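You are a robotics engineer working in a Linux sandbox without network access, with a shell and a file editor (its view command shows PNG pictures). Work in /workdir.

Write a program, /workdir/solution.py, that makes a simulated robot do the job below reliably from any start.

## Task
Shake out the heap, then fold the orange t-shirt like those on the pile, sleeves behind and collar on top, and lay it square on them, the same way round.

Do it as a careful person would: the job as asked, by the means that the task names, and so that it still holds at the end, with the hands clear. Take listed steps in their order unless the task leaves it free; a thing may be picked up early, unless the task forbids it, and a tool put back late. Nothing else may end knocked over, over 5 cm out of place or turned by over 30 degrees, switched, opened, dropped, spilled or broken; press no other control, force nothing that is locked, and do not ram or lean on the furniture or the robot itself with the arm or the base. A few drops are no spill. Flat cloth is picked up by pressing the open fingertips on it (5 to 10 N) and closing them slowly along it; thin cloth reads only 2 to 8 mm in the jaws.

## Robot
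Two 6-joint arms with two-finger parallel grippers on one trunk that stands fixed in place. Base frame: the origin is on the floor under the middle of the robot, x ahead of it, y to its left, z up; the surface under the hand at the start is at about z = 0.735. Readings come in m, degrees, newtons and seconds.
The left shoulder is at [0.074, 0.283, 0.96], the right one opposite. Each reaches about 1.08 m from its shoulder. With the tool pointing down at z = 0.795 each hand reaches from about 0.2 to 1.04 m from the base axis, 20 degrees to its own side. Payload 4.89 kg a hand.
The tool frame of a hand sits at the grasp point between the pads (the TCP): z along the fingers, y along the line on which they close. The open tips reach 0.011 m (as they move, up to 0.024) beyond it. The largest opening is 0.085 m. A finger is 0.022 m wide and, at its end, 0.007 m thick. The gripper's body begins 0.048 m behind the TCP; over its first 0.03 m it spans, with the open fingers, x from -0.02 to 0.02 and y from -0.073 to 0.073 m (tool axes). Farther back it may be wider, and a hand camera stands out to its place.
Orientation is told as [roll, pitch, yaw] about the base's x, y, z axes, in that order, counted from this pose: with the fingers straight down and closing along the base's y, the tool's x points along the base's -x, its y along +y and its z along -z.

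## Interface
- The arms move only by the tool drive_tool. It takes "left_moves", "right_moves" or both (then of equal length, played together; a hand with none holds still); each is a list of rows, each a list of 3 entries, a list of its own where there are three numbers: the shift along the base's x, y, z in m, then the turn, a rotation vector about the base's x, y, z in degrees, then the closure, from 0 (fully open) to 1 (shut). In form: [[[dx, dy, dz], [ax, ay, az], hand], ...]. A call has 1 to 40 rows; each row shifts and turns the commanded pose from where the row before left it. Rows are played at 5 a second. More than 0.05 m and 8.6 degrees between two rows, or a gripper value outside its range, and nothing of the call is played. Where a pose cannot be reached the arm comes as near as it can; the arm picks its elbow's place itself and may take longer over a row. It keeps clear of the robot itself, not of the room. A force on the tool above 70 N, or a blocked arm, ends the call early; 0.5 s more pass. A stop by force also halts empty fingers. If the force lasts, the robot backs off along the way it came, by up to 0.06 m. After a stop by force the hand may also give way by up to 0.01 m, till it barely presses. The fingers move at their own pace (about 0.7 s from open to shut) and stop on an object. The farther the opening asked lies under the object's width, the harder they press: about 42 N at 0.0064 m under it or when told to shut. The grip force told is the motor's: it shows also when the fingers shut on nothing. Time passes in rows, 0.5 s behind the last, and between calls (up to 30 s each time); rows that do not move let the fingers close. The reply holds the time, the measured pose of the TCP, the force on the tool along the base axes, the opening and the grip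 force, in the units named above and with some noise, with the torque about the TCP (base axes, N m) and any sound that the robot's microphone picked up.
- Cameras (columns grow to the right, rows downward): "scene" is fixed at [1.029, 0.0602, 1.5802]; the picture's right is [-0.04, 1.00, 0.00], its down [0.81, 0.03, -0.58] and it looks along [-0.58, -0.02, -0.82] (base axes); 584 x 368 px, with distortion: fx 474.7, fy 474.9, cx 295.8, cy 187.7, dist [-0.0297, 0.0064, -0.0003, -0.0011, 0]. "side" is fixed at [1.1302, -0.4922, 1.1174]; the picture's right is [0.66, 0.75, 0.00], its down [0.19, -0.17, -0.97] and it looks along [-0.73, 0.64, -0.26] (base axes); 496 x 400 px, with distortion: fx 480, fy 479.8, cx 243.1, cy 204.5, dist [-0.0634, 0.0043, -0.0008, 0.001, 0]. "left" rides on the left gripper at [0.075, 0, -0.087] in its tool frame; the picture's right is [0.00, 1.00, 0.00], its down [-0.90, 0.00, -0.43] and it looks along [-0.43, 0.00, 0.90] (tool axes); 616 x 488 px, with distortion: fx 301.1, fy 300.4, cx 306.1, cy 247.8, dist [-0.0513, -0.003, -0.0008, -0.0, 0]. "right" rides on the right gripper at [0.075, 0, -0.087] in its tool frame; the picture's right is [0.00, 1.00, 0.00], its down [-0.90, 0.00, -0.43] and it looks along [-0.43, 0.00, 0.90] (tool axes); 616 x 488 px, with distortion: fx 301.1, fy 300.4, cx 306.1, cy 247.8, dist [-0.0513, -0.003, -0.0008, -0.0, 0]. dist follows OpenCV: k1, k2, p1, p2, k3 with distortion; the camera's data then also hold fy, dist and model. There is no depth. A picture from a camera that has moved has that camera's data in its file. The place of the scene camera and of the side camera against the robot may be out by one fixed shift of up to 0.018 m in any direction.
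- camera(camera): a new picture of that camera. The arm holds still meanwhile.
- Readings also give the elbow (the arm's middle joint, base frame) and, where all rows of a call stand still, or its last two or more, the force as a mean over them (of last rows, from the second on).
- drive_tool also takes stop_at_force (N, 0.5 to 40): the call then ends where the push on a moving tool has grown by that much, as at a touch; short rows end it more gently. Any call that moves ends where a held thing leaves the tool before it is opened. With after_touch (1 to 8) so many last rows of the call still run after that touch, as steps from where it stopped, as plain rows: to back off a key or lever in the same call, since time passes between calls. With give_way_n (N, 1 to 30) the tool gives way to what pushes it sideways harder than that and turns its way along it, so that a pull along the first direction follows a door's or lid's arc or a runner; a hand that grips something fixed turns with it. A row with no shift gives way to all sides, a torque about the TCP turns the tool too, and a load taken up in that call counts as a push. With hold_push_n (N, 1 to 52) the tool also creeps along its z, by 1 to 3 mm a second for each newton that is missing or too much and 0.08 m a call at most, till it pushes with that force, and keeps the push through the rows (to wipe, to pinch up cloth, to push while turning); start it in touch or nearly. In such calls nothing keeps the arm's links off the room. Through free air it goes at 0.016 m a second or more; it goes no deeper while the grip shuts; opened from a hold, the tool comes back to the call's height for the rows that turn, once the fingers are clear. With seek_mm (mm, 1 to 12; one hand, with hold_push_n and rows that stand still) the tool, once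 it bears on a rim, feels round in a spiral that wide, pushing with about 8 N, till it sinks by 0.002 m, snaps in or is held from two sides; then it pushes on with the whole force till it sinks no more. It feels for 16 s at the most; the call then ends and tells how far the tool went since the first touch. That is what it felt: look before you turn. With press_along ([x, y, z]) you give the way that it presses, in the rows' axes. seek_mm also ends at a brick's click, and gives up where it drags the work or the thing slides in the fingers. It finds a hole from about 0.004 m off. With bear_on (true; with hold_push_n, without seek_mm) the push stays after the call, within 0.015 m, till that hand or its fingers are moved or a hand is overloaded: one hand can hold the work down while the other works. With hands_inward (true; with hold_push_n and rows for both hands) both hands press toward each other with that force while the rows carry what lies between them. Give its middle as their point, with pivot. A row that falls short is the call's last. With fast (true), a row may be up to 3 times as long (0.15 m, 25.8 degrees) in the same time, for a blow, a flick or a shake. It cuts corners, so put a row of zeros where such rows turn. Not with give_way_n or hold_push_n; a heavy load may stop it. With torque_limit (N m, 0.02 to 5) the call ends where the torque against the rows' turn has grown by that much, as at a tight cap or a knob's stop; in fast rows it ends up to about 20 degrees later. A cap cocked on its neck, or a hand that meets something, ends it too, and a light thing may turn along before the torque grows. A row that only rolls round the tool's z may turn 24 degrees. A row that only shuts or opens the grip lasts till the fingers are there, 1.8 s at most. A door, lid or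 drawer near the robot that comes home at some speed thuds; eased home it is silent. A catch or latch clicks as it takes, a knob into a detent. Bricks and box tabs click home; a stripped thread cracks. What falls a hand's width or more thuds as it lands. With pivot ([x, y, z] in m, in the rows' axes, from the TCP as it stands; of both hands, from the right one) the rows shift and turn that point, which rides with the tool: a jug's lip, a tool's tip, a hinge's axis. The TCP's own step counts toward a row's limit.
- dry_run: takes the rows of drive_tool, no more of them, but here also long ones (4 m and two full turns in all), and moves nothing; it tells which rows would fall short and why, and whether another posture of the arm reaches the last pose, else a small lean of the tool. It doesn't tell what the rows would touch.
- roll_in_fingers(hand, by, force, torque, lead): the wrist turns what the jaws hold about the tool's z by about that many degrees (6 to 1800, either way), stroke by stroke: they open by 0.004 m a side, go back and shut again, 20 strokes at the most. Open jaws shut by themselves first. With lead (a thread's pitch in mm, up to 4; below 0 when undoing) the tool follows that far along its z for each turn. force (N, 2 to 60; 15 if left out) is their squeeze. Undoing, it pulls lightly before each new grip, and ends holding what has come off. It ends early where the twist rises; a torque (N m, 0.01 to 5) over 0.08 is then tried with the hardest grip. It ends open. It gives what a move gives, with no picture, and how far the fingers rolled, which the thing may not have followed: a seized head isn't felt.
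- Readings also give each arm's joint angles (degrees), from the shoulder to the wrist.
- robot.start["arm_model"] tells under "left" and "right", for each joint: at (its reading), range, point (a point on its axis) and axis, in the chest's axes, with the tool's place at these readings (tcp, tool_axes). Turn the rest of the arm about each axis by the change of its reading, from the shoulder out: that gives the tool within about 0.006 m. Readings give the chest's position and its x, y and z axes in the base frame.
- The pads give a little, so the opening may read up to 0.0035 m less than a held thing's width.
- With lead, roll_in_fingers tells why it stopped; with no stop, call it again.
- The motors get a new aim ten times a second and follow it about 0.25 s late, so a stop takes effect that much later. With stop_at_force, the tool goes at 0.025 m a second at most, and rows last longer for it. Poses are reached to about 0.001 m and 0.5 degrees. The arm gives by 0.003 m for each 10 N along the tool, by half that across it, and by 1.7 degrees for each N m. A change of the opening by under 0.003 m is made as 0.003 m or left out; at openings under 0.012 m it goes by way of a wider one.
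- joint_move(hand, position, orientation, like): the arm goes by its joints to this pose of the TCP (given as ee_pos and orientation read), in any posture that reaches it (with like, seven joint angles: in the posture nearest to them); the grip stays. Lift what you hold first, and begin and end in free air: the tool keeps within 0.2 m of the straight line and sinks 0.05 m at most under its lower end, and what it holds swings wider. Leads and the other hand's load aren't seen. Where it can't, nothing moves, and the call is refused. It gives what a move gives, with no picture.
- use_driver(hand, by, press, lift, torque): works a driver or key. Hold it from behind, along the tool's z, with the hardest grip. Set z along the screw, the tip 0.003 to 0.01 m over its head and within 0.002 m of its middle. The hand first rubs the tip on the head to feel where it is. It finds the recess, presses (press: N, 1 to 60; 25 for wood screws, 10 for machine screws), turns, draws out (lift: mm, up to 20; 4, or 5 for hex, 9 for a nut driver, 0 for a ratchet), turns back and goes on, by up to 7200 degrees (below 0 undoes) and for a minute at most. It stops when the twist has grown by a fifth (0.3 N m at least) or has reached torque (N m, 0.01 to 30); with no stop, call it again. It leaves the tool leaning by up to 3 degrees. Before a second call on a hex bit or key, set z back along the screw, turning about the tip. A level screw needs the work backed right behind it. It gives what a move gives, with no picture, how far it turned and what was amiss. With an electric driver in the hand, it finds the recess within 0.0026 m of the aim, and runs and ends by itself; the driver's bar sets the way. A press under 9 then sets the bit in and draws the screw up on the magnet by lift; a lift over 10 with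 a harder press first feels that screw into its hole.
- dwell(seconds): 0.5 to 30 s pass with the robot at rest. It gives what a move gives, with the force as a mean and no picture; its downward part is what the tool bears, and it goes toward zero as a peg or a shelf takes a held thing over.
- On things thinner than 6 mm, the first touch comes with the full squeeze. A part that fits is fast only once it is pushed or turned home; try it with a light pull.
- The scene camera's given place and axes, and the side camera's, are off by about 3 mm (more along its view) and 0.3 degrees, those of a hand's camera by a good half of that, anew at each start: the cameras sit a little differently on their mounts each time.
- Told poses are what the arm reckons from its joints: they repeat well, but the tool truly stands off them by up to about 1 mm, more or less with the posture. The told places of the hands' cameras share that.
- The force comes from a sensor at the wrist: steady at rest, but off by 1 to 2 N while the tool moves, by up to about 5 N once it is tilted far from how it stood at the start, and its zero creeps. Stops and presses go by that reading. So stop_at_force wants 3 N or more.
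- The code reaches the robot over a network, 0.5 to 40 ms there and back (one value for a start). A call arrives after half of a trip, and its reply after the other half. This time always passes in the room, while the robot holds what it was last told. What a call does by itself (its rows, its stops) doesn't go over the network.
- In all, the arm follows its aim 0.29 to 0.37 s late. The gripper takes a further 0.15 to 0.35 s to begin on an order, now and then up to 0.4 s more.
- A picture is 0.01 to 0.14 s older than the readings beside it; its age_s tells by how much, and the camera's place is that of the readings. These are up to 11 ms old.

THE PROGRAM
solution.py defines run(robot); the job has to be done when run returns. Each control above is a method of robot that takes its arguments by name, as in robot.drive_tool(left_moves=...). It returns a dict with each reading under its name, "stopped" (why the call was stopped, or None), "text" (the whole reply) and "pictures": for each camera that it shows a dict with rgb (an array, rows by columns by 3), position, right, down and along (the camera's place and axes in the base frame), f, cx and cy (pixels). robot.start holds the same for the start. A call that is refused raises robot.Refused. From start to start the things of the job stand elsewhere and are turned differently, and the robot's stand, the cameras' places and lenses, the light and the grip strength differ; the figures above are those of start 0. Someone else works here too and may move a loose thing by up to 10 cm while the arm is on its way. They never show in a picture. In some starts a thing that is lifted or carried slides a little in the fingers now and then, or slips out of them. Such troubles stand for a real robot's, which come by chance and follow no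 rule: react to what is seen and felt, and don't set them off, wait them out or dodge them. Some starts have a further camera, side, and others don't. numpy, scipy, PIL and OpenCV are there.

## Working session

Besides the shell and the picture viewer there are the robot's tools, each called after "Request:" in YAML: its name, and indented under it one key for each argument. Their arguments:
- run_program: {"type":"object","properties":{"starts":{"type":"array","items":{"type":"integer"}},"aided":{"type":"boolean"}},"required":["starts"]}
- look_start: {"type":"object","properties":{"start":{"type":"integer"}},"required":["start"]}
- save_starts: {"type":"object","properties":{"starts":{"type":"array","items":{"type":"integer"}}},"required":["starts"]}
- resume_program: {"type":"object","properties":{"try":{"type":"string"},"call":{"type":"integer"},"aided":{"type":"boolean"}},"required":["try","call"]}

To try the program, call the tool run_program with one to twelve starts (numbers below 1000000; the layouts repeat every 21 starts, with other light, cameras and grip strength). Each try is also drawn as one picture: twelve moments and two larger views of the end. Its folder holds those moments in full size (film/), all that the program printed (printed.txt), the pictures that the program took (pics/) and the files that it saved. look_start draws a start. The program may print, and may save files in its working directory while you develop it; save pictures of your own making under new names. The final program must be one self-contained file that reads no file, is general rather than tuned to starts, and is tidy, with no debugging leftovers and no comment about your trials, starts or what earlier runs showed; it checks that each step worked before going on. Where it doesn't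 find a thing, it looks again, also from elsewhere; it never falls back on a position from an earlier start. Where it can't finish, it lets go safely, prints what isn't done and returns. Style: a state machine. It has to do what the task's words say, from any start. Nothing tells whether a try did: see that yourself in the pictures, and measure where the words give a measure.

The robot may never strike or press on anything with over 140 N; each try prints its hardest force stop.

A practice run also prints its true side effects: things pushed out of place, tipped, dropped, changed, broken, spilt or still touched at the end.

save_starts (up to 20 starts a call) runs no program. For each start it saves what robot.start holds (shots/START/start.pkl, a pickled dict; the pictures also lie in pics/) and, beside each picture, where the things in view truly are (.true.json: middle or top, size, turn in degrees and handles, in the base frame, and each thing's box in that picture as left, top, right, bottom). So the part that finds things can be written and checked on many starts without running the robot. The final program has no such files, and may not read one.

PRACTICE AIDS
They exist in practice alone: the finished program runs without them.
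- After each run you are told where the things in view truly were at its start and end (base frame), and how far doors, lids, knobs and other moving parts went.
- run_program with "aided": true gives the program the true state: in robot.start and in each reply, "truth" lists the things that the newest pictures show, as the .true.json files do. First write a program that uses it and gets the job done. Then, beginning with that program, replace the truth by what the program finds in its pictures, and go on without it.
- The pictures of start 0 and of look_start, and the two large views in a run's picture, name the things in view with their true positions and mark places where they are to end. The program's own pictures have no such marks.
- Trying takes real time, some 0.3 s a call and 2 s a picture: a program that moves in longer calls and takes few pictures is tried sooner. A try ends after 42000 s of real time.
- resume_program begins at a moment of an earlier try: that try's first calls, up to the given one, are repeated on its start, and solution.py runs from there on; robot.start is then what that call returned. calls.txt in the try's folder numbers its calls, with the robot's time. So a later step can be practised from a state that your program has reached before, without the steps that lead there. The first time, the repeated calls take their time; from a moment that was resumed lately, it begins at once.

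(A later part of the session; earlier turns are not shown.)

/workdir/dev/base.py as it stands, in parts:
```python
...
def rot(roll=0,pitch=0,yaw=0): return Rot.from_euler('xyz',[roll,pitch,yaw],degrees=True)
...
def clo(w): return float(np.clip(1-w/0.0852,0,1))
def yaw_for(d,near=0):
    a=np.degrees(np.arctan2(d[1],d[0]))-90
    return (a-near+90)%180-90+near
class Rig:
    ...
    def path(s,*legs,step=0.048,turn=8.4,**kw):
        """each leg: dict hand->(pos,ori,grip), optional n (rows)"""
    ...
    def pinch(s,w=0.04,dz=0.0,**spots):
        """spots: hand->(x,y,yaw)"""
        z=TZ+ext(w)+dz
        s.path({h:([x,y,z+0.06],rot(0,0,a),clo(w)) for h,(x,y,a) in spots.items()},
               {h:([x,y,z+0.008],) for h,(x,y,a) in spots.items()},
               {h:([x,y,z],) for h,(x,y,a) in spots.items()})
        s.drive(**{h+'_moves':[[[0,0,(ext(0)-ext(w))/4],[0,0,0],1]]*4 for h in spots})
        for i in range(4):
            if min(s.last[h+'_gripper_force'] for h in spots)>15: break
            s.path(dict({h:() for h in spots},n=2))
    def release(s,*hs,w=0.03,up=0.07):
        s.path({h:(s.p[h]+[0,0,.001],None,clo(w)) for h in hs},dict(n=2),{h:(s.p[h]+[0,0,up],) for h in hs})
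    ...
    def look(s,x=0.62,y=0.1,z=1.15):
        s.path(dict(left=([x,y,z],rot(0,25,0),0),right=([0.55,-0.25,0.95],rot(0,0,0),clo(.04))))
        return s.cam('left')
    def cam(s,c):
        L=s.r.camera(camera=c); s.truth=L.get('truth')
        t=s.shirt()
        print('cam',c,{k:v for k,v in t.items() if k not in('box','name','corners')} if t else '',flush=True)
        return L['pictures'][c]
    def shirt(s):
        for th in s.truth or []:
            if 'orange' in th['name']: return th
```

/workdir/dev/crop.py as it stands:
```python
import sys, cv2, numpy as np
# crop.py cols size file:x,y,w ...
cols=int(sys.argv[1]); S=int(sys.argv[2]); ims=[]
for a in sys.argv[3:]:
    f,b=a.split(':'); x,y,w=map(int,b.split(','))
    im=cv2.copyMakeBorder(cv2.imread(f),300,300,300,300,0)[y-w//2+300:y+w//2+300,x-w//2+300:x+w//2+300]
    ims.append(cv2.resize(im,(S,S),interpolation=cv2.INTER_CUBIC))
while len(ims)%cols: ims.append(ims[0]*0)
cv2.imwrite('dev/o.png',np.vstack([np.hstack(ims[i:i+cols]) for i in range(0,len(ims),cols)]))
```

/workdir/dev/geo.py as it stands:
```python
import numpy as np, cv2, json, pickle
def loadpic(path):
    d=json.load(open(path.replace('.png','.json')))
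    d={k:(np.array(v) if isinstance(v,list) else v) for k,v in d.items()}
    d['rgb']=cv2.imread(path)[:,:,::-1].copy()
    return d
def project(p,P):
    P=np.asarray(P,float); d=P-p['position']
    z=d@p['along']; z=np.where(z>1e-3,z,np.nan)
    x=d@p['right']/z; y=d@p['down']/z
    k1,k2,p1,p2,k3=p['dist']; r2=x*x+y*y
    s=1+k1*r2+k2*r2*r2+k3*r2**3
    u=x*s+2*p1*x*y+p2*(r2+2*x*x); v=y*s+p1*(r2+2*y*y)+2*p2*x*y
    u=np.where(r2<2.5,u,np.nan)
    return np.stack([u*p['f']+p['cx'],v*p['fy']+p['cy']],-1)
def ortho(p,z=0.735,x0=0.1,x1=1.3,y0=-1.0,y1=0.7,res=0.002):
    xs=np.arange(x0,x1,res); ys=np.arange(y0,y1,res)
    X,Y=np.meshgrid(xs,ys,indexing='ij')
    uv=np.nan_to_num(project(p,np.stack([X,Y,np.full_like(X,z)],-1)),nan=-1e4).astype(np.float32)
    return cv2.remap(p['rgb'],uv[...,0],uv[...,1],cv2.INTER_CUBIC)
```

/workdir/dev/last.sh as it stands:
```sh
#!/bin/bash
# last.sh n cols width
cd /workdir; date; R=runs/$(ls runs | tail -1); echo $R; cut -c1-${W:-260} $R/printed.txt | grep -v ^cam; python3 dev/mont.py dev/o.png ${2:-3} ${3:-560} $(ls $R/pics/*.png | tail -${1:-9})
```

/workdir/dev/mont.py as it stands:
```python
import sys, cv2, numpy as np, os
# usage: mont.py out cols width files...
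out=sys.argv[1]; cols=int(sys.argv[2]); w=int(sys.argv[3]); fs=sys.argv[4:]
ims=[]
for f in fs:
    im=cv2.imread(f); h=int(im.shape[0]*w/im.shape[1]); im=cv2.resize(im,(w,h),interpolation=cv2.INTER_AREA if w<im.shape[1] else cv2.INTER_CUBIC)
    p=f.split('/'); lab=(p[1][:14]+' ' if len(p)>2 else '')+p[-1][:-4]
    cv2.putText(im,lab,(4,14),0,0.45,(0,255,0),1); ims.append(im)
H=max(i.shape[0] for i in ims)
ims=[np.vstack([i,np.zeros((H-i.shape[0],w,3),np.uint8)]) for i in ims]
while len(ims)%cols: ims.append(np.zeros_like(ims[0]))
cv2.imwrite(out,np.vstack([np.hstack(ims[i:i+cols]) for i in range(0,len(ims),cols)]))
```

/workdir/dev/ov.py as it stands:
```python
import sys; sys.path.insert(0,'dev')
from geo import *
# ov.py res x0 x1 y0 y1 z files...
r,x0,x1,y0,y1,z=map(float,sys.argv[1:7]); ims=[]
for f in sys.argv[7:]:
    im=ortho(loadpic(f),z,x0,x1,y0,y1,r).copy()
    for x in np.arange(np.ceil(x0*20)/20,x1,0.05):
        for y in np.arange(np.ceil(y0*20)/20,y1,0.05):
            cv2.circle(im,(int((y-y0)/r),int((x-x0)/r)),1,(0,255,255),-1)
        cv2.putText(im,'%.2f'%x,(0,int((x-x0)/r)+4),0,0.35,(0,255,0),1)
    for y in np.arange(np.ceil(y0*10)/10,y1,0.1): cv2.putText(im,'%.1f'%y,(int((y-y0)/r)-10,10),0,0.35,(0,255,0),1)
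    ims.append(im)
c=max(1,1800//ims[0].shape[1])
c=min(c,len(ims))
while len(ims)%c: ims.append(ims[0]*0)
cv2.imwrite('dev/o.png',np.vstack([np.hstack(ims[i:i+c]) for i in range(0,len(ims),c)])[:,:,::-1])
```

View /workdir/dev/o.png

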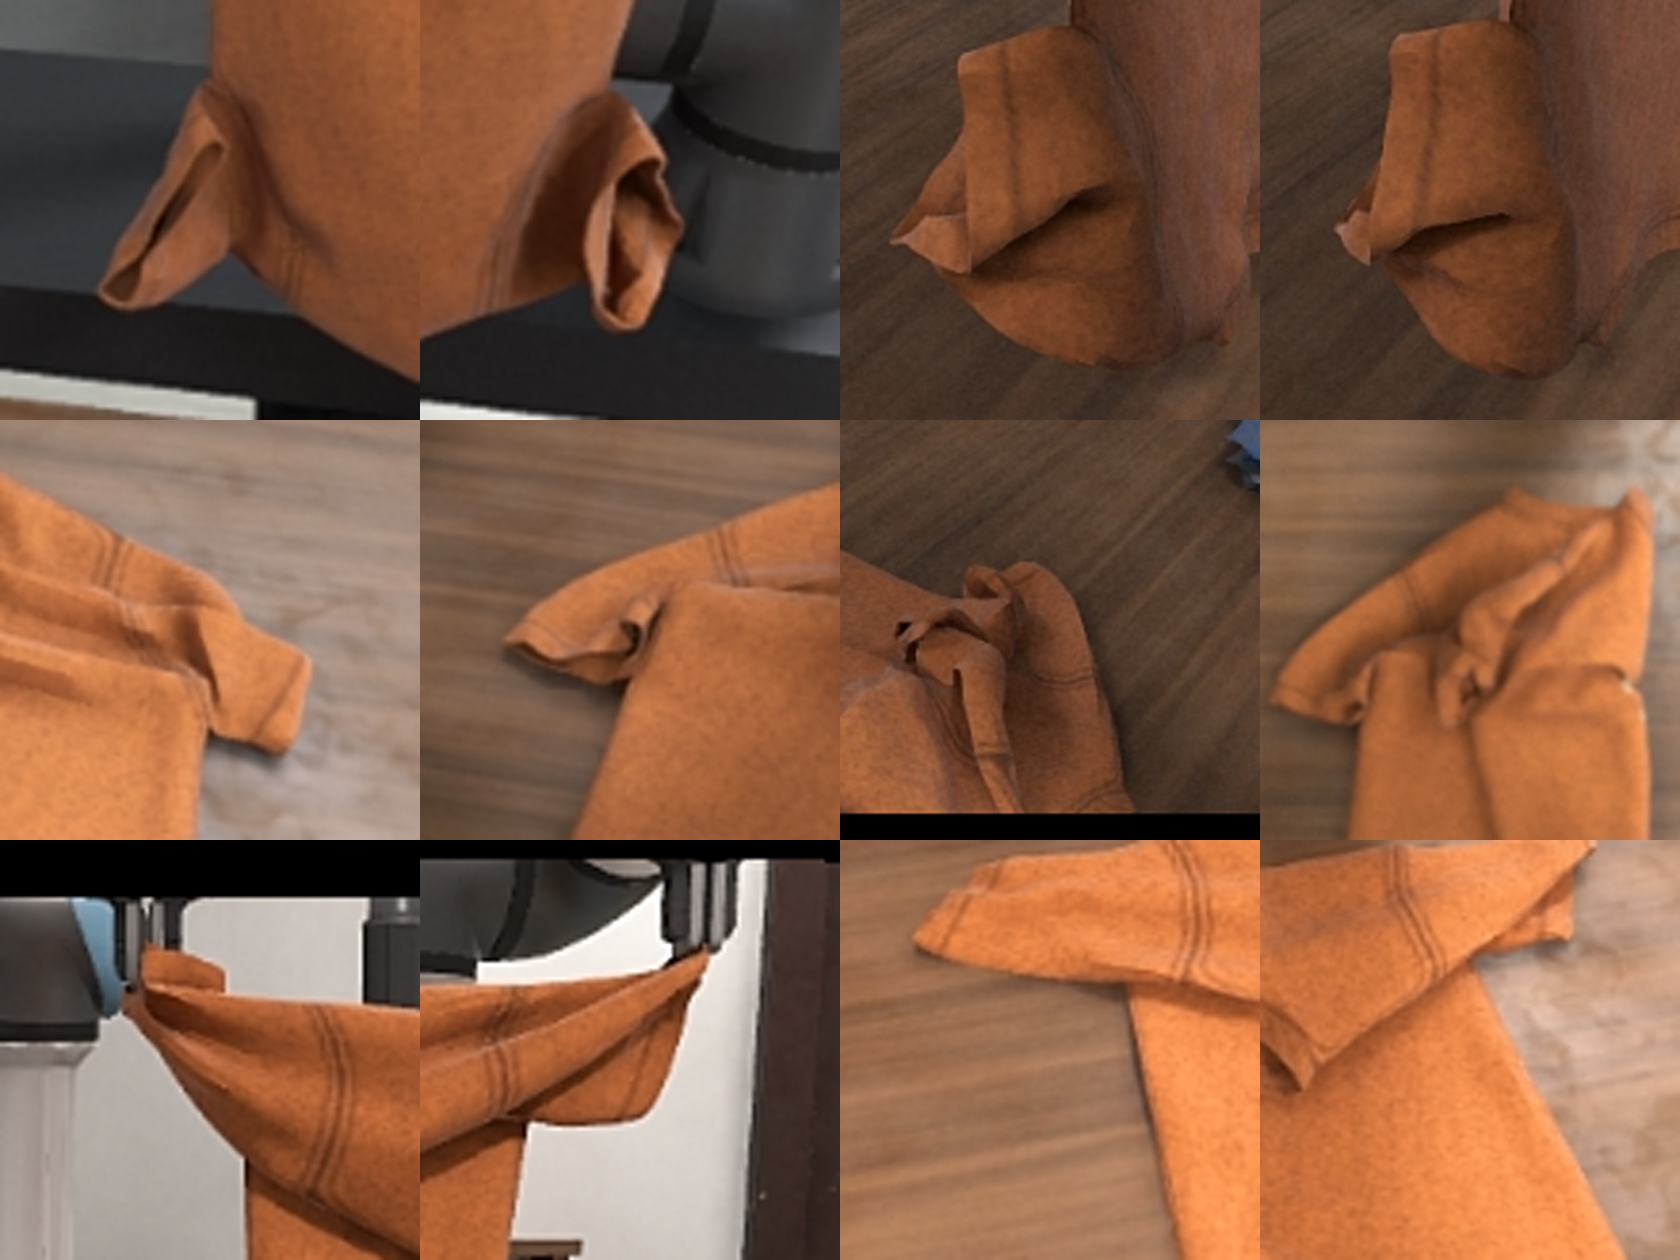

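```bash
cd /workdir; cat > dev/e5.py <<'E'
def run(robot):
    g=Rig(robot); t=g.shirt()
    L=np.array(t['own_corners'][0][:2]); R=np.array(t['own_corners'][1][:2])
    v=(L-R)/np.linalg.norm(L-R); u=np.array([v[1],-v[0]]); W=np.linalg.norm(L-R)
    pl=L-0.010*u-0.010*v; pr=R-0.010*u+0.010*v; a=yaw_for(v)
    g.path(dict(left=([*pl,0.9],rot(0,0,a-90),clo(.04)),right=([*pr,0.9],rot(0,0,a+90),clo(.04))))
    g.pinch(left=(*pl,a-90),right=(*pr,a+90))
    Y=0.1; w=W-0.02
    def both(x,z,p=0): return dict(left=([x,Y+w/2,z],rot(0,p,0)*rot(0,0,-90)),right=([x,Y-w/2,z],rot(0,p,0)*rot(0,0,90)))
    g.path(both(0.45,1.0),both(0.55,1.24,-20),both(0.80,1.23,-40),dict(n=2))
    g.cam('scene')
    g.path(both(0.80,1.19,-40),both(0.74,1.13,-35),both(0.40,0.79,0),both(0.36,0.768,0))
    g.release('left','right',w=0.04)
    g.look(0.64); t=g.shirt(); C=np.array(t['own_corners']); N=np.array(t['neck'][:2])
    M=(C[0,:2]+C[1,:2])/2; u=(N-M)/np.linalg.norm(N-M); v=np.array([-u[1],u[0]]); a=yaw_for(v)
    for side in (1,-1):
        ps=N-0.022*u+side*0.09*v; ph=M+0.013*u+side*0.09*v
        g.path(dict(left=([*ps,0.88],rot(0,0,a),clo(.04)),right=([*ph,0.88],rot(0,0,a),clo(.04))))
        g.pinch(left=(*ps,a),right=(*ph,a))
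        def at(d1,h1,d2,h2): return dict(left=([*(ps-side*d1*v),0.76+h1],),right=([*(ph-side*d2*v),0.76+h2],))
        g.path(at(0.04,0.07,0.04,0.06),at(0.15,0.185,0.10,0.12),dict(n=2),step=0.04)
        g.cam('scene'); g.cam('side')
        g.path(at(0.12,0.13,0.08,0.075),at(0.02,0.03,0.02,0.02),at(-0.005,0.012,-0.005,0.008),step=0.03)
        g.cam('scene')
        g.release('left','right',w=0.03)
        g.look(0.64)
    g.cam('side'); g.cam('scene')
E
cat dev/base.py dev/e5.py > solution.py
```

```text
(no output)
```

Request:
resume_program:
  try: "003_start6"
  call: 16
  aided: true

```text
start 6: the program ran to its end; ended at 101 s after 37 calls; force stops 0; side effects: none; picture: runs/006_start6/film.png
truly, at the start (base frame, m): orange t-shirt middle [0.52, 0.031, 0.767], its own corners (two of the hem, then the upper outer ends) [[0.523, 0.11, 0.736], [0.524, 0.037, 0.736], [0.417, -0.008, 0.736], [0.602, 0.078, 0.736]], the middle of its top edge [0.489, -0.05, 0.74], 21% lying open; folded blue t-shirt middle [0.371, -0.345, 0.766], turned -74.0 degrees; folded grey t-shirt middle [0.375, -0.345, 0.745], turned -75.0 degrees
truly, at the end (base frame, m): orange t-shirt middle [0.56, 0.087, 0.743], its own corners (two of the hem, then the upper outer ends) [[0.345, 0.169, 0.737], [0.349, 0.001, 0.737], [0.693, 0.065, 0.745], [0.659, 0.089, 0.741]], the middle of its top edge [0.75, 0.082, 0.737], 58% lying open; folded blue t-shirt middle [0.371, -0.345, 0.766], turned -74.0 degrees; folded grey t-shirt middle [0.375, -0.345, 0.745], turned -75.0 degrees
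, 4.2] o0.0041 g10.2 r[0.3452, 0.0118, 0.7614][0.3, -0.4, -2.8] F[1.0, 1.8, 6.9] o0.0035 g13.2
t=89.2 r19 l[0.7204, -0.0081, 0.7615][0.1, -0.1, -2.6] F[1.2, 0.5, 4.6] o0.0041 g10.5 r[0.3452, 0.0118, 0.7614][0.3, -0.4, -2.8] F[1.0, 2.0, 6.7] o0.0035 g13.1
t=90.4 r20 l[0.7204, -0.0081, 0.7615][0.1, -0.1, -2.6] F[1.2, 0.4, 4.5] o0.0041 g9.9 r[0.3452, 0.0118, 0.7614][0.3, -0.4, -2.8] F[0.9, 2.0, 6.9] o0.0035 g13.1
t=91.5 r17 l[0.7204, -0.0081, 0.7615][0.1, -0.1, -2.6] F[1.1, 0.6, 4.3] o0.0041 g10.4 r[0.3452, 0.0118, 0.7614][0.3, -0.4, -2.8] F[0.9, 1.8, 6.8] o0.0035 g13.4
t=94.0 r38 l[0.7276, 0.1415, 0.9443][0.1, 0.1, -2.7] F[-0.1, -0.6, -0.9] o0.0041 g9.3 r[0.3498, 0.1113, 0.8793][0.0, 0.1, -2.8] F[0.4, 0.4, 0.3] o0.0035 g12.7
cam scene {'centre': [0.565, 0.141, 0.802], 'top_z': 0.934, 'own_corners': [[0.348, 0.167, 0.738], [0.352, 0.095, 0.845], [0.687, 0.088, 0.806], [0.659, 0.09, 0.742]], 'lies_open': 0.3, 'neck': [0.751, 0.142, 0.822]}
cam side {'centre': [0.565, 0.141, 0.802], 'top_z': 0.934, 'own_corners': [[0.348, 0.167, 0.738], [0.352, 0.095, 0.845], [0.686, 0.085, 0.808], [0.659, 0.09, 0.742]], 'lies_open': 0.3, 'neck': [0.752, 0.143, 0.823]}
t=96.9 r41 l[0.7199, -0.0138, 0.7718][0.1, 0.1, -2.7] F[0.3, 0.6, 0.2] o0.0041 g10.0 r[0.3452, 0.0059, 0.7679][0.1, 0.1, -2.9] F[0.1, 0.9, 0.8] o0.0035 g12.7
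cam scene {'centre': [0.56, 0.086, 0.743], 'top_z': 0.766, 'own_corners': [[0.345, 0.169, 0.737], [0.348, -0.001, 0.736], [0.693, 0.065, 0.745], [0.659, 0.089, 0.741]], 'lies_open': 0.58, 'neck': [0.75, 0.081, 0.737]}
t=98.6 r18 l[0.7195, -0.0137, 0.8413][0.1, 0.1, -2.7] F[-0.3, 0.0, -0.3] o0.03 g0.0 r[0.3453, 0.0058, 0.8374][0.1, 0.1, -2.9] F[-0.4, 0.1, 0.0] o0.0297 g0.0
t=101.0 r3 l[0.6399, 0.0992, 1.149][-0.2, 24.7, 0.1] F[0.7, 0.8, 1.0] o0.0853 g0.2 r[0.549, -0.2509, 0.9491][0.1, 0.2, 0.1] F[-0.2, 0.6, 0.1] o0.0397 g0.1
cam left {'centre': [0.56, 0.087, 0.743], 'top_z': 0.77, 'own_corners': [[0.345, 0.169, 0.737], [0.349, 0.001, 0.737], [0.693, 0.065, 0.745], [0.659, 0.089, 0.741]], 'lies_open': 0.58, 'neck': [0.75, 0.082, 0.737]}
cam side {'centre': [0.56, 0.087, 0.743], 'top_z': 0.77, 'own_corners': [[0.345, 0.169, 0.737], [0.349, 0.001, 0.737], [0.693, 0.065, 0.745], [0.659, 0.089, 0.741]], 'lies_open': 0.58, 'neck': [0.75, 0.082, 0.737]}
cam scene {'centre': [0.56, 0.087, 0.743], 'top_z': 0.77, 'own_corners': [[0.345, 0.169, 0.737], [0.349, 0.001, 0.737], [0.693, 0.065, 0.745], [0.659, 0.089, 0.741]], 'lies_open': 0.58, 'neck': [0.75, 0.082, 0.737]}
```

```bash
W=200 /workdir/dev/last.sh 12 4 450
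```

```text
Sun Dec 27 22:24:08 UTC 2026
runs/006_start6
t=36.9 r6 l[0.5651, 0.2241, 0.8999][0.2, 0.0, -83.6] F[0.3, 0.1, 0.2] o0.04 g0.0 r[0.5979, -0.0677, 0.9006][0.2, -0.1, 96.2] F[-0.5, 0.0, 0.5] o0.0405 g0.1
t=38.6 r10 l[0.5654, 0.2239, 0.7596][0.1, 0.0, -83.6] F[-0.3, 0.2, 5.3] o0.0405 g1.1 r[0.5978, -0.0675, 0.7597][0.1, 0.0, 96.3] F[-0.2, 0.2, 3.2] o0.0405 g0.0
t=40.9 r41 l[0.5655, 0.2235, 0.7612][0.1, -0.1, -83.6] F[-1.6, 0.0, 5.8] o0.0032 g42.9 r[0.5979, -0.0676, 0.7613][0.0, -0.1, 96.3] F[-1.1, 1.4, 5.2] o0.0027 g42.7
t=46.6 r81 l[0.8001, 0.2465, 1.2293][40.0, -0.2, -89.7] F[-2.2, -1.0, -2.5] o0.0027 g42.4 r[0.8006, -0.0457, 1.23][-40.0, 0.2, 89.9] F[-2.1, -0.1, 2.0] o0.0027 g42.4
t=50.4 r58 l[0.3606, 0.2462, 0.7684][0.3, 0.0, -89.7] F[0.2, 0.0, 0.4] o0.0027 g42.5 r[0.3608, -0.0465, 0.7683][-0.2, 0.2, 90.0] F[0.3, 0.3, 0.7] o0.0027 g42.8
t=52.1 r20 l[0.3604, 0.2461, 0.8381][0.1, -0.1, -89.7] F[-0.6, 0.0, -0.7] o0.0397 g0.1 r[0.3607, -0.0459, 0.838][0.0, 0.0, 90.0] F[0.1, 0.2, -0.1] o0.0397 g0.1
t=55.3 r6 l[0.6406, 0.0993, 1.1497][0.3, 25.2, 0.5] F[-0.1, 0.6, 1.2] o0.0853 g0.0 r[0.5507, -0.2501, 0.9498][0.0, -0.1, 0.0] F[-0.6, 0.7, 0.1] o0.0397 g0.0
t=58.3 r4 l[0.7287, 0.1711, 0.88][-0.2, 0.1, -2.6] F[0.5, 0.3, 0.3] o0.0405 g0.1 r[0.3554, 0.1912, 0.879][0.0, 0.2, -3.1] F[0.1, 0.0, 0.3] o0.0397 g0.1
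t=60.0 r9 l[0.7296, 0.1714, 0.7599][-0.2, -0.1, -2.6] F[0.0, 0.2, 3.2] o0.0405 g0.4 r[0.3555, 0.1915, 0.7597][0.3, 0.1, -3.1] F[0.7, -1.3, 6.7] o0.04 g0.5
t=66.4 r96 l[0.7301, 0.1709, 0.7615][0.0, 0.1, -2.5] F[-0.9, 0.3, 5.1] o0.0035 g42.7 r[0.3562, 0.1919, 0.7614][0.2, -0.2, -3.1] F[1.0, 1.2, 7.0] o0.0041 g16.2
t=68.9 r34 l[0.7219, 0.0213, 0.9452][0.0, 0.2, -2.5] F[-0.8, 0.2, -0.3] o0.0035 g42.7 r[0.3502, 0.0912, 0.8793][-0.1, -0.1, -3.1] F[0.2, 0.1, 0.1] o0.0041 g15.4
t=71.7 r40 l[0.7293, 0.1761, 0.7719][0.0, 0.1, -2.5] F[0.1, -0.6, 0.2] o0.0035 g43.0 r[0.3554, 0.1963, 0.7678][-0.2, -0.1, -3.1] F[0.1, -0.5, 1.1] o0.0041 g15.7
t=73.5 r18 l[0.7292, 0.176, 0.8423][0.0, 0.1, -2.5] F[0.0, 0.0, -0.3] o0.0297 g0.0 r[0.3555, 0.1961, 0.8369][-0.1, -0.1, -3.1] F[-0.3, 0.1, 0.2] o0.03 g0.0
t=76.5 r3 l[0.6391, 0.0995, 1.1501][-0.1, 24.9, 0.0] F[0.6, 1.0, 0.9] o0.0853 g0.1 r[0.5491, -0.2507, 0.9491][0.0, 0.1, -0.1] F[0.2, 0.7, 0.1] o0.04 g0.1
t=78.9 r3 l[0.7202, -0.0083, 0.8798][0.2, 0.4, -2.5] F[-0.1, 0.2, 0.0] o0.0397 g0.0 r[0.3444, 0.0112, 0.8798][0.0, -0.1, -2.7] F[0.4, 0.2, 0.5] o0.04 g0.1
t=80.7 r9 l[0.7204, -0.0088, 0.7595][0.2, 0.2, -2.4] F[-0.8, -0.2, 4.1] o0.04 g0.0 r[0.345, 0.0118, 0.7598][0.2, -0.1, -2.7] F[1.1, -0.1, 5.0] o0.04 g0.8
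t=87.0 r102 l[0.7204, -0.0081, 0.7615][0.1, -0.1, -2.6] F[1.4, 0.4, 4.4] o0.0041 g9.5 r[0.3452, 0.0118, 0.7614][0.3, -0.4, -2.8] F[0.9, 1.8, 6.8] o0.0035 g12.7
t=88.1 r20 l[0.7204, -0.0081, 0.7615][0.1, -0.1, -2.6] F[1.3, 0.5, 4.2] o0.0041 g10.2 r[0.3452, 0.0118, 0.7614][0.3, -0.4, -2.8] F[1.0, 1.8, 6.9] o0.0035 g13.2
t=89.2 r19 l[0.7204, -0.0081, 0.7615][0.1, -0.1, -2.6] F[1.2, 0.5, 4.6] o0.0041 g10.5 r[0.3452, 0.0118, 0.7614][0.3, -0.4, -2.8] F[1.0, 2.0, 6.7] o0.0035 g13.1
t=90.4 r20 l[0.7204, -0.0081, 0.7615][0.1, -0.1, -2.6] F[1.2, 0.4, 4.5] o0.0041 g9.9 r[0.3452, 0.0118, 0.7614][0.3, -0.4, -2.8] F[0.9, 2.0, 6.9] o0.0035 g13.1
t=91.5 r17 l[0.7204, -0.0081, 0.7615][0.1, -0.1, -2.6] F[1.1, 0.6, 4.3] o0.0041 g10.4 r[0.3452, 0.0118, 0.7614][0.3, -0.4, -2.8] F[0.9, 1.8, 6.8] o0.0035 g13.4
t=94.0 r38 l[0.7276, 0.1415, 0.9443][0.1, 0.1, -2.7] F[-0.1, -0.6, -0.9] o0.0041 g9.3 r[0.3498, 0.1113, 0.8793][0.0, 0.1, -2.8] F[0.4, 0.4, 0.3] o0.0035 g12.7
t=96.9 r41 l[0.7199, -0.0138, 0.7718][0.1, 0.1, -2.7] F[0.3, 0.6, 0.2] o0.0041 g10.0 r[0.3452, 0.0059, 0.7679][0.1, 0.1, -2.9] F[0.1, 0.9, 0.8] o0.0035 g12.7
t=98.6 r18 l[0.7195, -0.0137, 0.8413][0.1, 0.1, -2.7] F[-0.3, 0.0, -0.3] o0.03 g0.0 r[0.3453, 0.0058, 0.8374][0.1, 0.1, -2.9] F[-0.4, 0.1, 0.0] o0.0297 g0.0
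t=101.0 r3 l[0.6399, 0.0992, 1.149][-0.2, 24.7, 0.1] F[0.7, 0.8, 1.0] o0.0853 g0.2 r[0.549, -0.2509, 0.9491][0.1, 0.2, 0.1] F[-0.2, 0.6, 0.1] o0.0397 g0.1
```

View /workdir/dev/o.png

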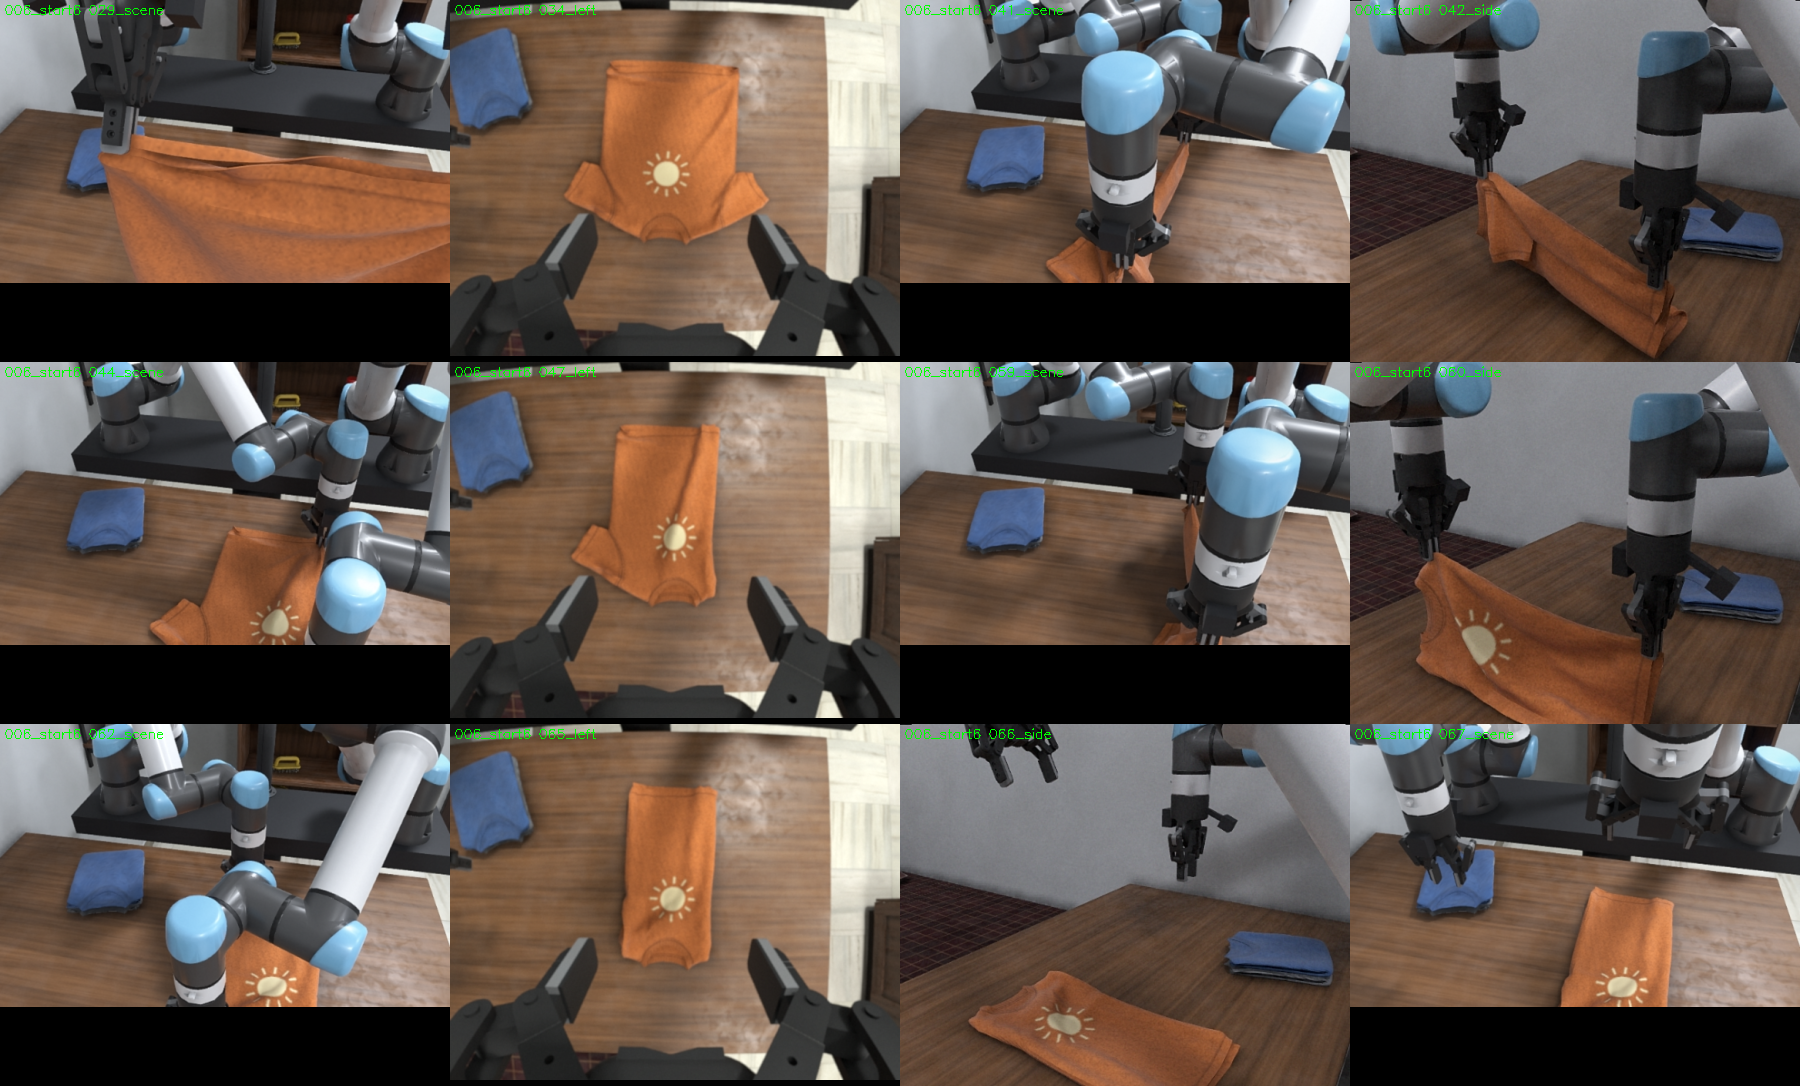

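```bash
cd /workdir; B=runs/006_start6/pics; python3 dev/ov.py 0.001 0.3 0.83 -0.2 0.38 0.74 $B/034_left.png $B/047_left.png $B/065_left.png; cp dev/o.png dev/o1.png; python3 dev/crop.py 3 580 $B/066_side.png:225,320,320 $B/042_side.png:250,270,300 $B/060_side.png:200,300,320; python3 -c "
import cv2,numpy as np
a=cv2.imread('dev/o1.png');b=cv2.imread('dev/o.png');w=min(a.shape[1],b.shape[1]);cv2.imwrite('dev/o.png',np.vstack([a[:,:w],b[:,:w]]))"; tail -3 runs/006_start6/calls.txt
```

```text
51 101.0 s camera
52 101.1 s camera
53 101.1 s camera
```

View /workdir/dev/o.png

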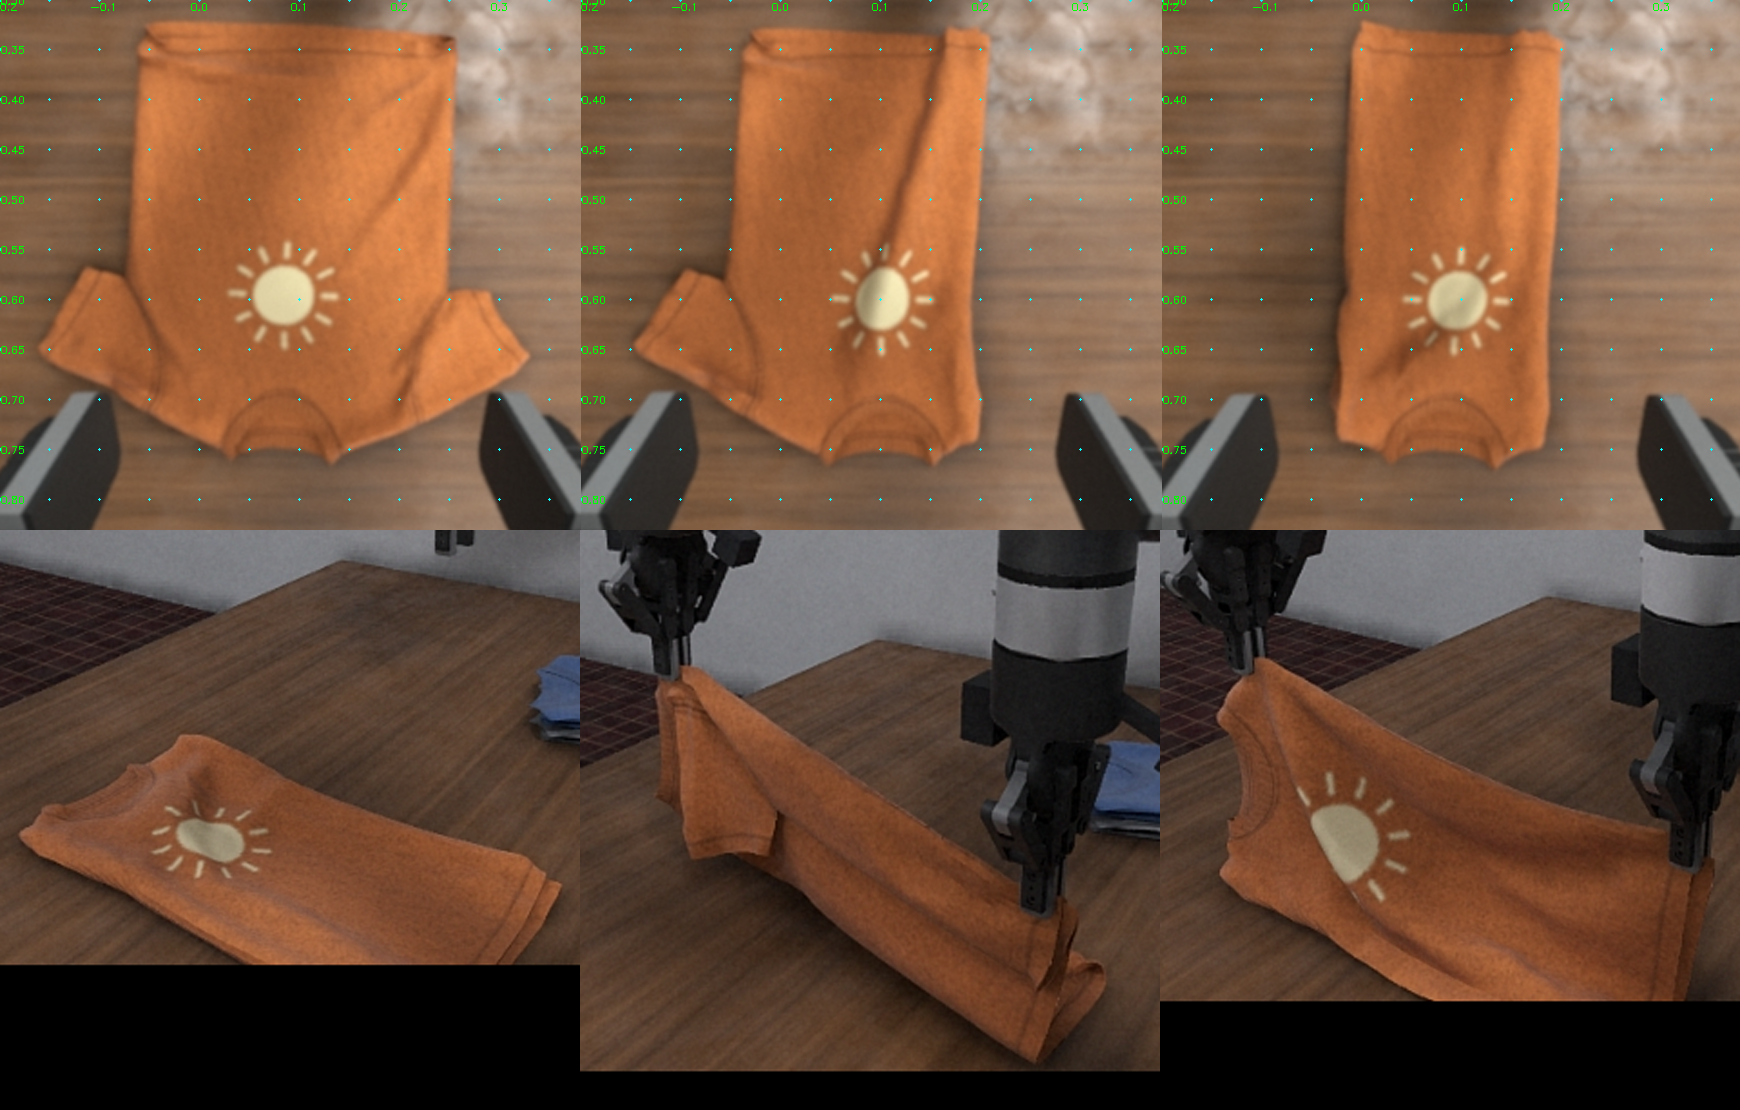

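```bash
cd /workdir; python3 - <<'E'
s=open('dev/base.py').read()
s=s.replace("""        for i in range(4):
            if min(s.last[h+'_gripper_force'] for h in spots)>15: break
            s.path(dict({h:() for h in spots},n=2))
""","")
open('dev/base.py','w').write(s)
E
cat > dev/e6.py <<'E'
def run(robot):
    g=Rig(robot)
    a=-2.5; u=np.array([np.cos(np.radians(a)),np.sin(np.radians(a))]); v=np.array([-u[1],u[0]])
    c=np.array([0.529,0.089]); pl=c+0.075*v; pr=c-0.075*v
    g.path(dict(left=([*pl,0.9],rot(0,0,a-90),clo(.04)),right=([*pr,0.9],rot(0,0,a+90),clo(.04))))
    g.pinch(left=(*pl,a-90),right=(*pr,a+90),dz=0.001)
    def at(d,h): return dict(left=([*(pl+d*u),0.76+h],),right=([*(pr+d*u),0.76+h],))
    g.path(at(0.06,0.07),at(0.19,0.22),dict(n=2),step=0.04)
    g.cam('scene'); g.cam('side')
    g.path(at(0.16,0.17),at(0.01,0.03),at(-0.02,0.012),step=0.03)
    g.release('left','right',w=0.04)
    g.look(0.64); g.cam('side'); t=g.shirt(); print(t)
    # one-handed transfer
    p=c-0.02*u+0.008*u
    g.path(dict(left=([0.6,0.35,1.1],rot(0,0,0)),right=([*p,0.87],rot(0,0,a+90),clo(.05))))
    g.pinch(right=(*p,a+90),w=0.05,dz=0.001)
    g.cam('right')
    g.path(dict(right=([*(p+0.05*u),0.82],)),dict(right=([*(p+0.17*u),1.04],)),step=0.04)
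    g.cam('side'); g.cam('scene')
    b=16; U=np.array([np.cos(np.radians(b)),np.sin(np.radians(b))]); P=np.array([0.371,-0.345])-0.1*U
    g.path(dict(right=([*(P+0.22*U),1.04],rot(0,0,b+90))),dict(n=2),step=0.04)
    g.cam('side')
    g.path(dict(right=([*(P+0.21*U),1.01],)),dict(right=([*(P+0.03*U),0.835],)),dict(right=([*P,0.81],)),step=0.03)
    g.cam('side')
    g.release('right',w=0.05)
    g.path(dict(right=([0.46,-0.345,1.1],rot(0,25,0),0)))
    g.cam('right'); g.cam('side'); g.cam('scene'); print(g.shirt())
E
cat dev/base.py dev/e6.py > solution.py
```

```text
(no output)
```

Request:
resume_program:
  try: "006_start6"
  call: 53
  aided: true

```text
start 6: the program ran to its end; ended at 147 s after 27 calls; force stops 0; side effects: none; picture: runs/007_start6/film.png
truly, at the start (base frame, m): orange t-shirt middle [0.52, 0.031, 0.767], its own corners (two of the hem, then the upper outer ends) [[0.523, 0.11, 0.736], [0.524, 0.037, 0.736], [0.417, -0.008, 0.736], [0.602, 0.078, 0.736]], the middle of its top edge [0.489, -0.05, 0.74], 21% lying open; folded blue t-shirt middle [0.371, -0.345, 0.766], turned -74.0 degrees; folded grey t-shirt middle [0.375, -0.345, 0.745], turned -75.0 degrees
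truly, at the end (base frame, m): orange t-shirt middle [0.38, -0.343, 0.796], its own corners (two of the hem, then the upper outer ends) [[0.44, -0.299, 0.786], [0.441, -0.368, 0.778], [0.474, -0.347, 0.78], [0.415, -0.318, 0.785]], the middle of its top edge [0.467, -0.32, 0.778], 28% lying open; folded blue t-shirt middle [0.371, -0.345, 0.766], turned -74.0 degrees; folded grey t-shirt middle [0.375, -0.345, 0.745], turned -75.0 degrees
3, 'neck': [0.708, 0.093, 0.737]}
t=134.7 r56 r[0.6862, 0.083, 1.0391][-0.1, -0.4, 87.2] F[-0.1, 0.3, -0.8] o0.0065 g11.6
cam side {'centre': [0.688, 0.085, 0.932], 'top_z': 1.037, 'own_corners': [[0.706, 0.107, 0.856], [0.658, 0.038, 0.848], [0.691, 0.063, 0.838], [0.684, 0.097, 0.884]], 'lies_open': 0.13, 'neck': [0.705, 0.083, 0.823]}
cam scene {'centre': [0.688, 0.085, 0.932], 'top_z': 1.038, 'own_corners': [[0.705, 0.107, 0.856], [0.657, 0.038, 0.848], [0.689, 0.063, 0.838], [0.683, 0.097, 0.884]], 'lies_open': 0.13, 'neck': [0.703, 0.082, 0.823]}
t=138.3 r62 r[0.4856, -0.3104, 1.0397][-0.1, -0.1, 105.7] F[0.6, 0.7, -0.6] o0.0065 g11.2
cam side {'centre': [0.488, -0.31, 0.93], 'top_z': 1.037, 'own_corners': [[0.5, -0.287, 0.853], [0.477, -0.363, 0.848], [0.494, -0.338, 0.831], [0.476, -0.301, 0.879]], 'lies_open': 0.12, 'neck': [0.494, -0.312, 0.824]}
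t=141.5 r70 r[0.2983, -0.364, 0.8306][-0.2, 0.0, 105.6] F[1.2, -0.1, 0.2] o0.0065 g11.1 right hand out of reach, approached as far as the arm can: row 12 (row 12: the arm would meet the robot's body; short by 0.012 m and 0.0 degrees)
cam side {'centre': [0.378, -0.343, 0.797], 'top_z': 0.83, 'own_corners': [[0.438, -0.301, 0.787], [0.44, -0.368, 0.779], [0.473, -0.347, 0.78], [0.413, -0.319, 0.786]], 'lies_open': 0.27, 'neck': [0.467, -0.32, 0.778]}
t=144.0 r38 r[0.2978, -0.3641, 0.9003][0.1, -0.1, 106.0] F[0.4, -0.1, -0.4] o0.0505 g0.0
t=147.3 r6 r[0.4594, -0.3443, 1.0993][0.3, 24.9, 0.3] F[1.4, -0.9, -0.4] o0.0853 g0.1
cam right {'centre': [0.38, -0.343, 0.796], 'top_z': 0.83, 'own_corners': [[0.44, -0.299, 0.786], [0.441, -0.368, 0.778], [0.474, -0.347, 0.78], [0.415, -0.318, 0.785]], 'lies_open': 0.28, 'neck': [0.467, -0.32, 0.778]}
cam side {'centre': [0.38, -0.343, 0.796], 'top_z': 0.83, 'own_corners': [[0.44, -0.299, 0.786], [0.441, -0.368, 0.778], [0.474, -0.347, 0.78], [0.415, -0.318, 0.785]], 'lies_open': 0.28, 'neck': [0.467, -0.32, 0.778]}
cam scene {'centre': [0.38, -0.343, 0.796], 'top_z': 0.83, 'own_corners': [[0.44, -0.299, 0.786], [0.441, -0.368, 0.778], [0.474, -0.347, 0.78], [0.415, -0.318, 0.785]], 'lies_open': 0.28, 'neck': [0.467, -0.32, 0.778]}
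{'name': 'orange t-shirt', 'centre': [0.38, -0.343, 0.796], 'corners': [[0.509, -0.41, 0.777], [0.462, -0.233, 0.77], [0.276, -0.284, 0.788], [0.291, -0.424, 0.799]], 'top_z': 0.83, 'own_corners': [[0.44, -0.299, 0.786], [0.441, -0.368, 0.778], [0.474, -0.347, 0.78], [0.415, -0.318, 0.785]], 'lies_open': 0.28, 'neck': [0.467, -0.32, 0.778]}
```

```bash
W=300 /workdir/dev/last.sh 12 4 450
```

```text
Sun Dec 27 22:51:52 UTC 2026
runs/007_start6
t=104.2 r7 l[0.5319, 0.164, 0.9][0.2, 0.0, -92.4] F[0.3, -0.2, 0.3] o0.0405 g0.0 r[0.5248, 0.0147, 0.9005][-0.2, 0.0, 87.3] F[0.4, 0.4, 0.4] o0.0397 g0.1
t=106.0 r13 l[0.5322, 0.164, 0.7616][0.3, 0.0, -92.4] F[-0.2, 0.7, 7.7] o0.0405 g0.7 r[0.5254, 0.0144, 0.762][-0.2, -0.1, 87.3] F[-0.7, 0.1, 6.7] o0.04 g0.2
t=109.5 r86 l[0.5326, 0.1639, 0.7632][0.6, 0.2, -92.4] F[0.9, -1.6, 8.1] o0.0043 g43.1 r[0.5261, 0.0151, 0.7635][-0.1, -0.3, 87.4] F[-1.1, 1.1, 8.9] o0.0051 g42.9
t=112.2 r55 l[0.7218, 0.156, 0.9794][0.3, 0.4, -92.4] F[-0.4, -0.5, -0.7] o0.0043 g43.0 r[0.7154, 0.006, 0.9802][0.0, -0.2, 87.3] F[-0.5, 0.3, -0.3] o0.0049 g42.9
t=115.3 r62 l[0.513, 0.1647, 0.7727][0.4, 0.3, -92.4] F[1.2, -0.5, 1.9] o0.0043 g42.8 r[0.5057, 0.0158, 0.7729][-0.2, -0.2, 87.3] F[1.2, 0.2, 2.2] o0.0049 g42.7
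t=117.0 r37 l[0.5118, 0.1648, 0.8417][0.3, 0.1, -92.4] F[-0.5, -0.4, -0.6] o0.0397 g0.1 r[0.5049, 0.0153, 0.8421][-0.1, -0.2, 87.3] F[0.4, 0.0, 0.0] o0.04 g0.1
t=120.1 r7 l[0.6393, 0.0996, 1.1499][0.2, 25.2, -0.1] F[0.5, 0.7, 1.2] o0.0853 g0.0 r[0.5499, -0.2498, 0.9498][0.1, -0.4, -0.2] F[-0.2, 0.4, 0.0] o0.04 g0.0
{'name': 'orange t-shirt', 'centre': [0.596, 0.087, 0.747], 'corners': [[0.708, -0.011, 0.755], [0.706, 0.199, 0.743], [0.504, 0.193, 0.753], [0.494, -0.012, 0.75]], 'top_z': 0.775, 'own_corners': [[0.672, 0.166, 0.742], [0.639, -0.031, 0.749], [0.666, 0.046, 0.741], [0.641, 0.105, 0.746]], 'lies_op
t=124.1 r7 l[0.5995, 0.3493, 1.0999][0.4, 0.1, 0.0] F[0.0, -0.6, 0.2] o0.0853 g0.1 r[0.5163, 0.09, 0.8701][0.1, -0.2, 87.1] F[0.8, -0.1, 0.3] o0.05 g0.1
t=125.8 r14 r[0.5175, 0.0904, 0.7596][-0.2, -0.3, 87.0] F[-0.2, -0.3, 6.4] o0.0505 g0.5
t=132.2 r159 r[0.5181, 0.0908, 0.7629][-0.4, -0.4, 87.1] F[1.6, -1.2, 7.7] o0.0067 g13.6
t=134.7 r56 r[0.6862, 0.083, 1.0391][-0.1, -0.4, 87.2] F[-0.1, 0.3, -0.8] o0.0065 g11.6
t=138.3 r62 r[0.4856, -0.3104, 1.0397][-0.1, -0.1, 105.7] F[0.6, 0.7, -0.6] o0.0065 g11.2
t=141.5 r70 r[0.2983, -0.364, 0.8306][-0.2, 0.0, 105.6] F[1.2, -0.1, 0.2] o0.0065 g11.1 right hand out of reach, approached as far as the arm can: row 12 (row 12: the arm would meet the robot's body; short by 0.012 m and 0.0 degrees)
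t=144.0 r38 r[0.2978, -0.3641, 0.9003][0.1, -0.1, 106.0] F[0.4, -0.1, -0.4] o0.0505 g0.0
t=147.3 r6 r[0.4594, -0.3443, 1.0993][0.3, 24.9, 0.3] F[1.4, -0.9, -0.4] o0.0853 g0.1
{'name': 'orange t-shirt', 'centre': [0.38, -0.343, 0.796], 'corners': [[0.509, -0.41, 0.777], [0.462, -0.233, 0.77], [0.276, -0.284, 0.788], [0.291, -0.424, 0.799]], 'top_z': 0.83, 'own_corners': [[0.44, -0.299, 0.786], [0.441, -0.368, 0.778], [0.474, -0.347, 0.78], [0.415, -0.318, 0.785]], 'lies_o
```

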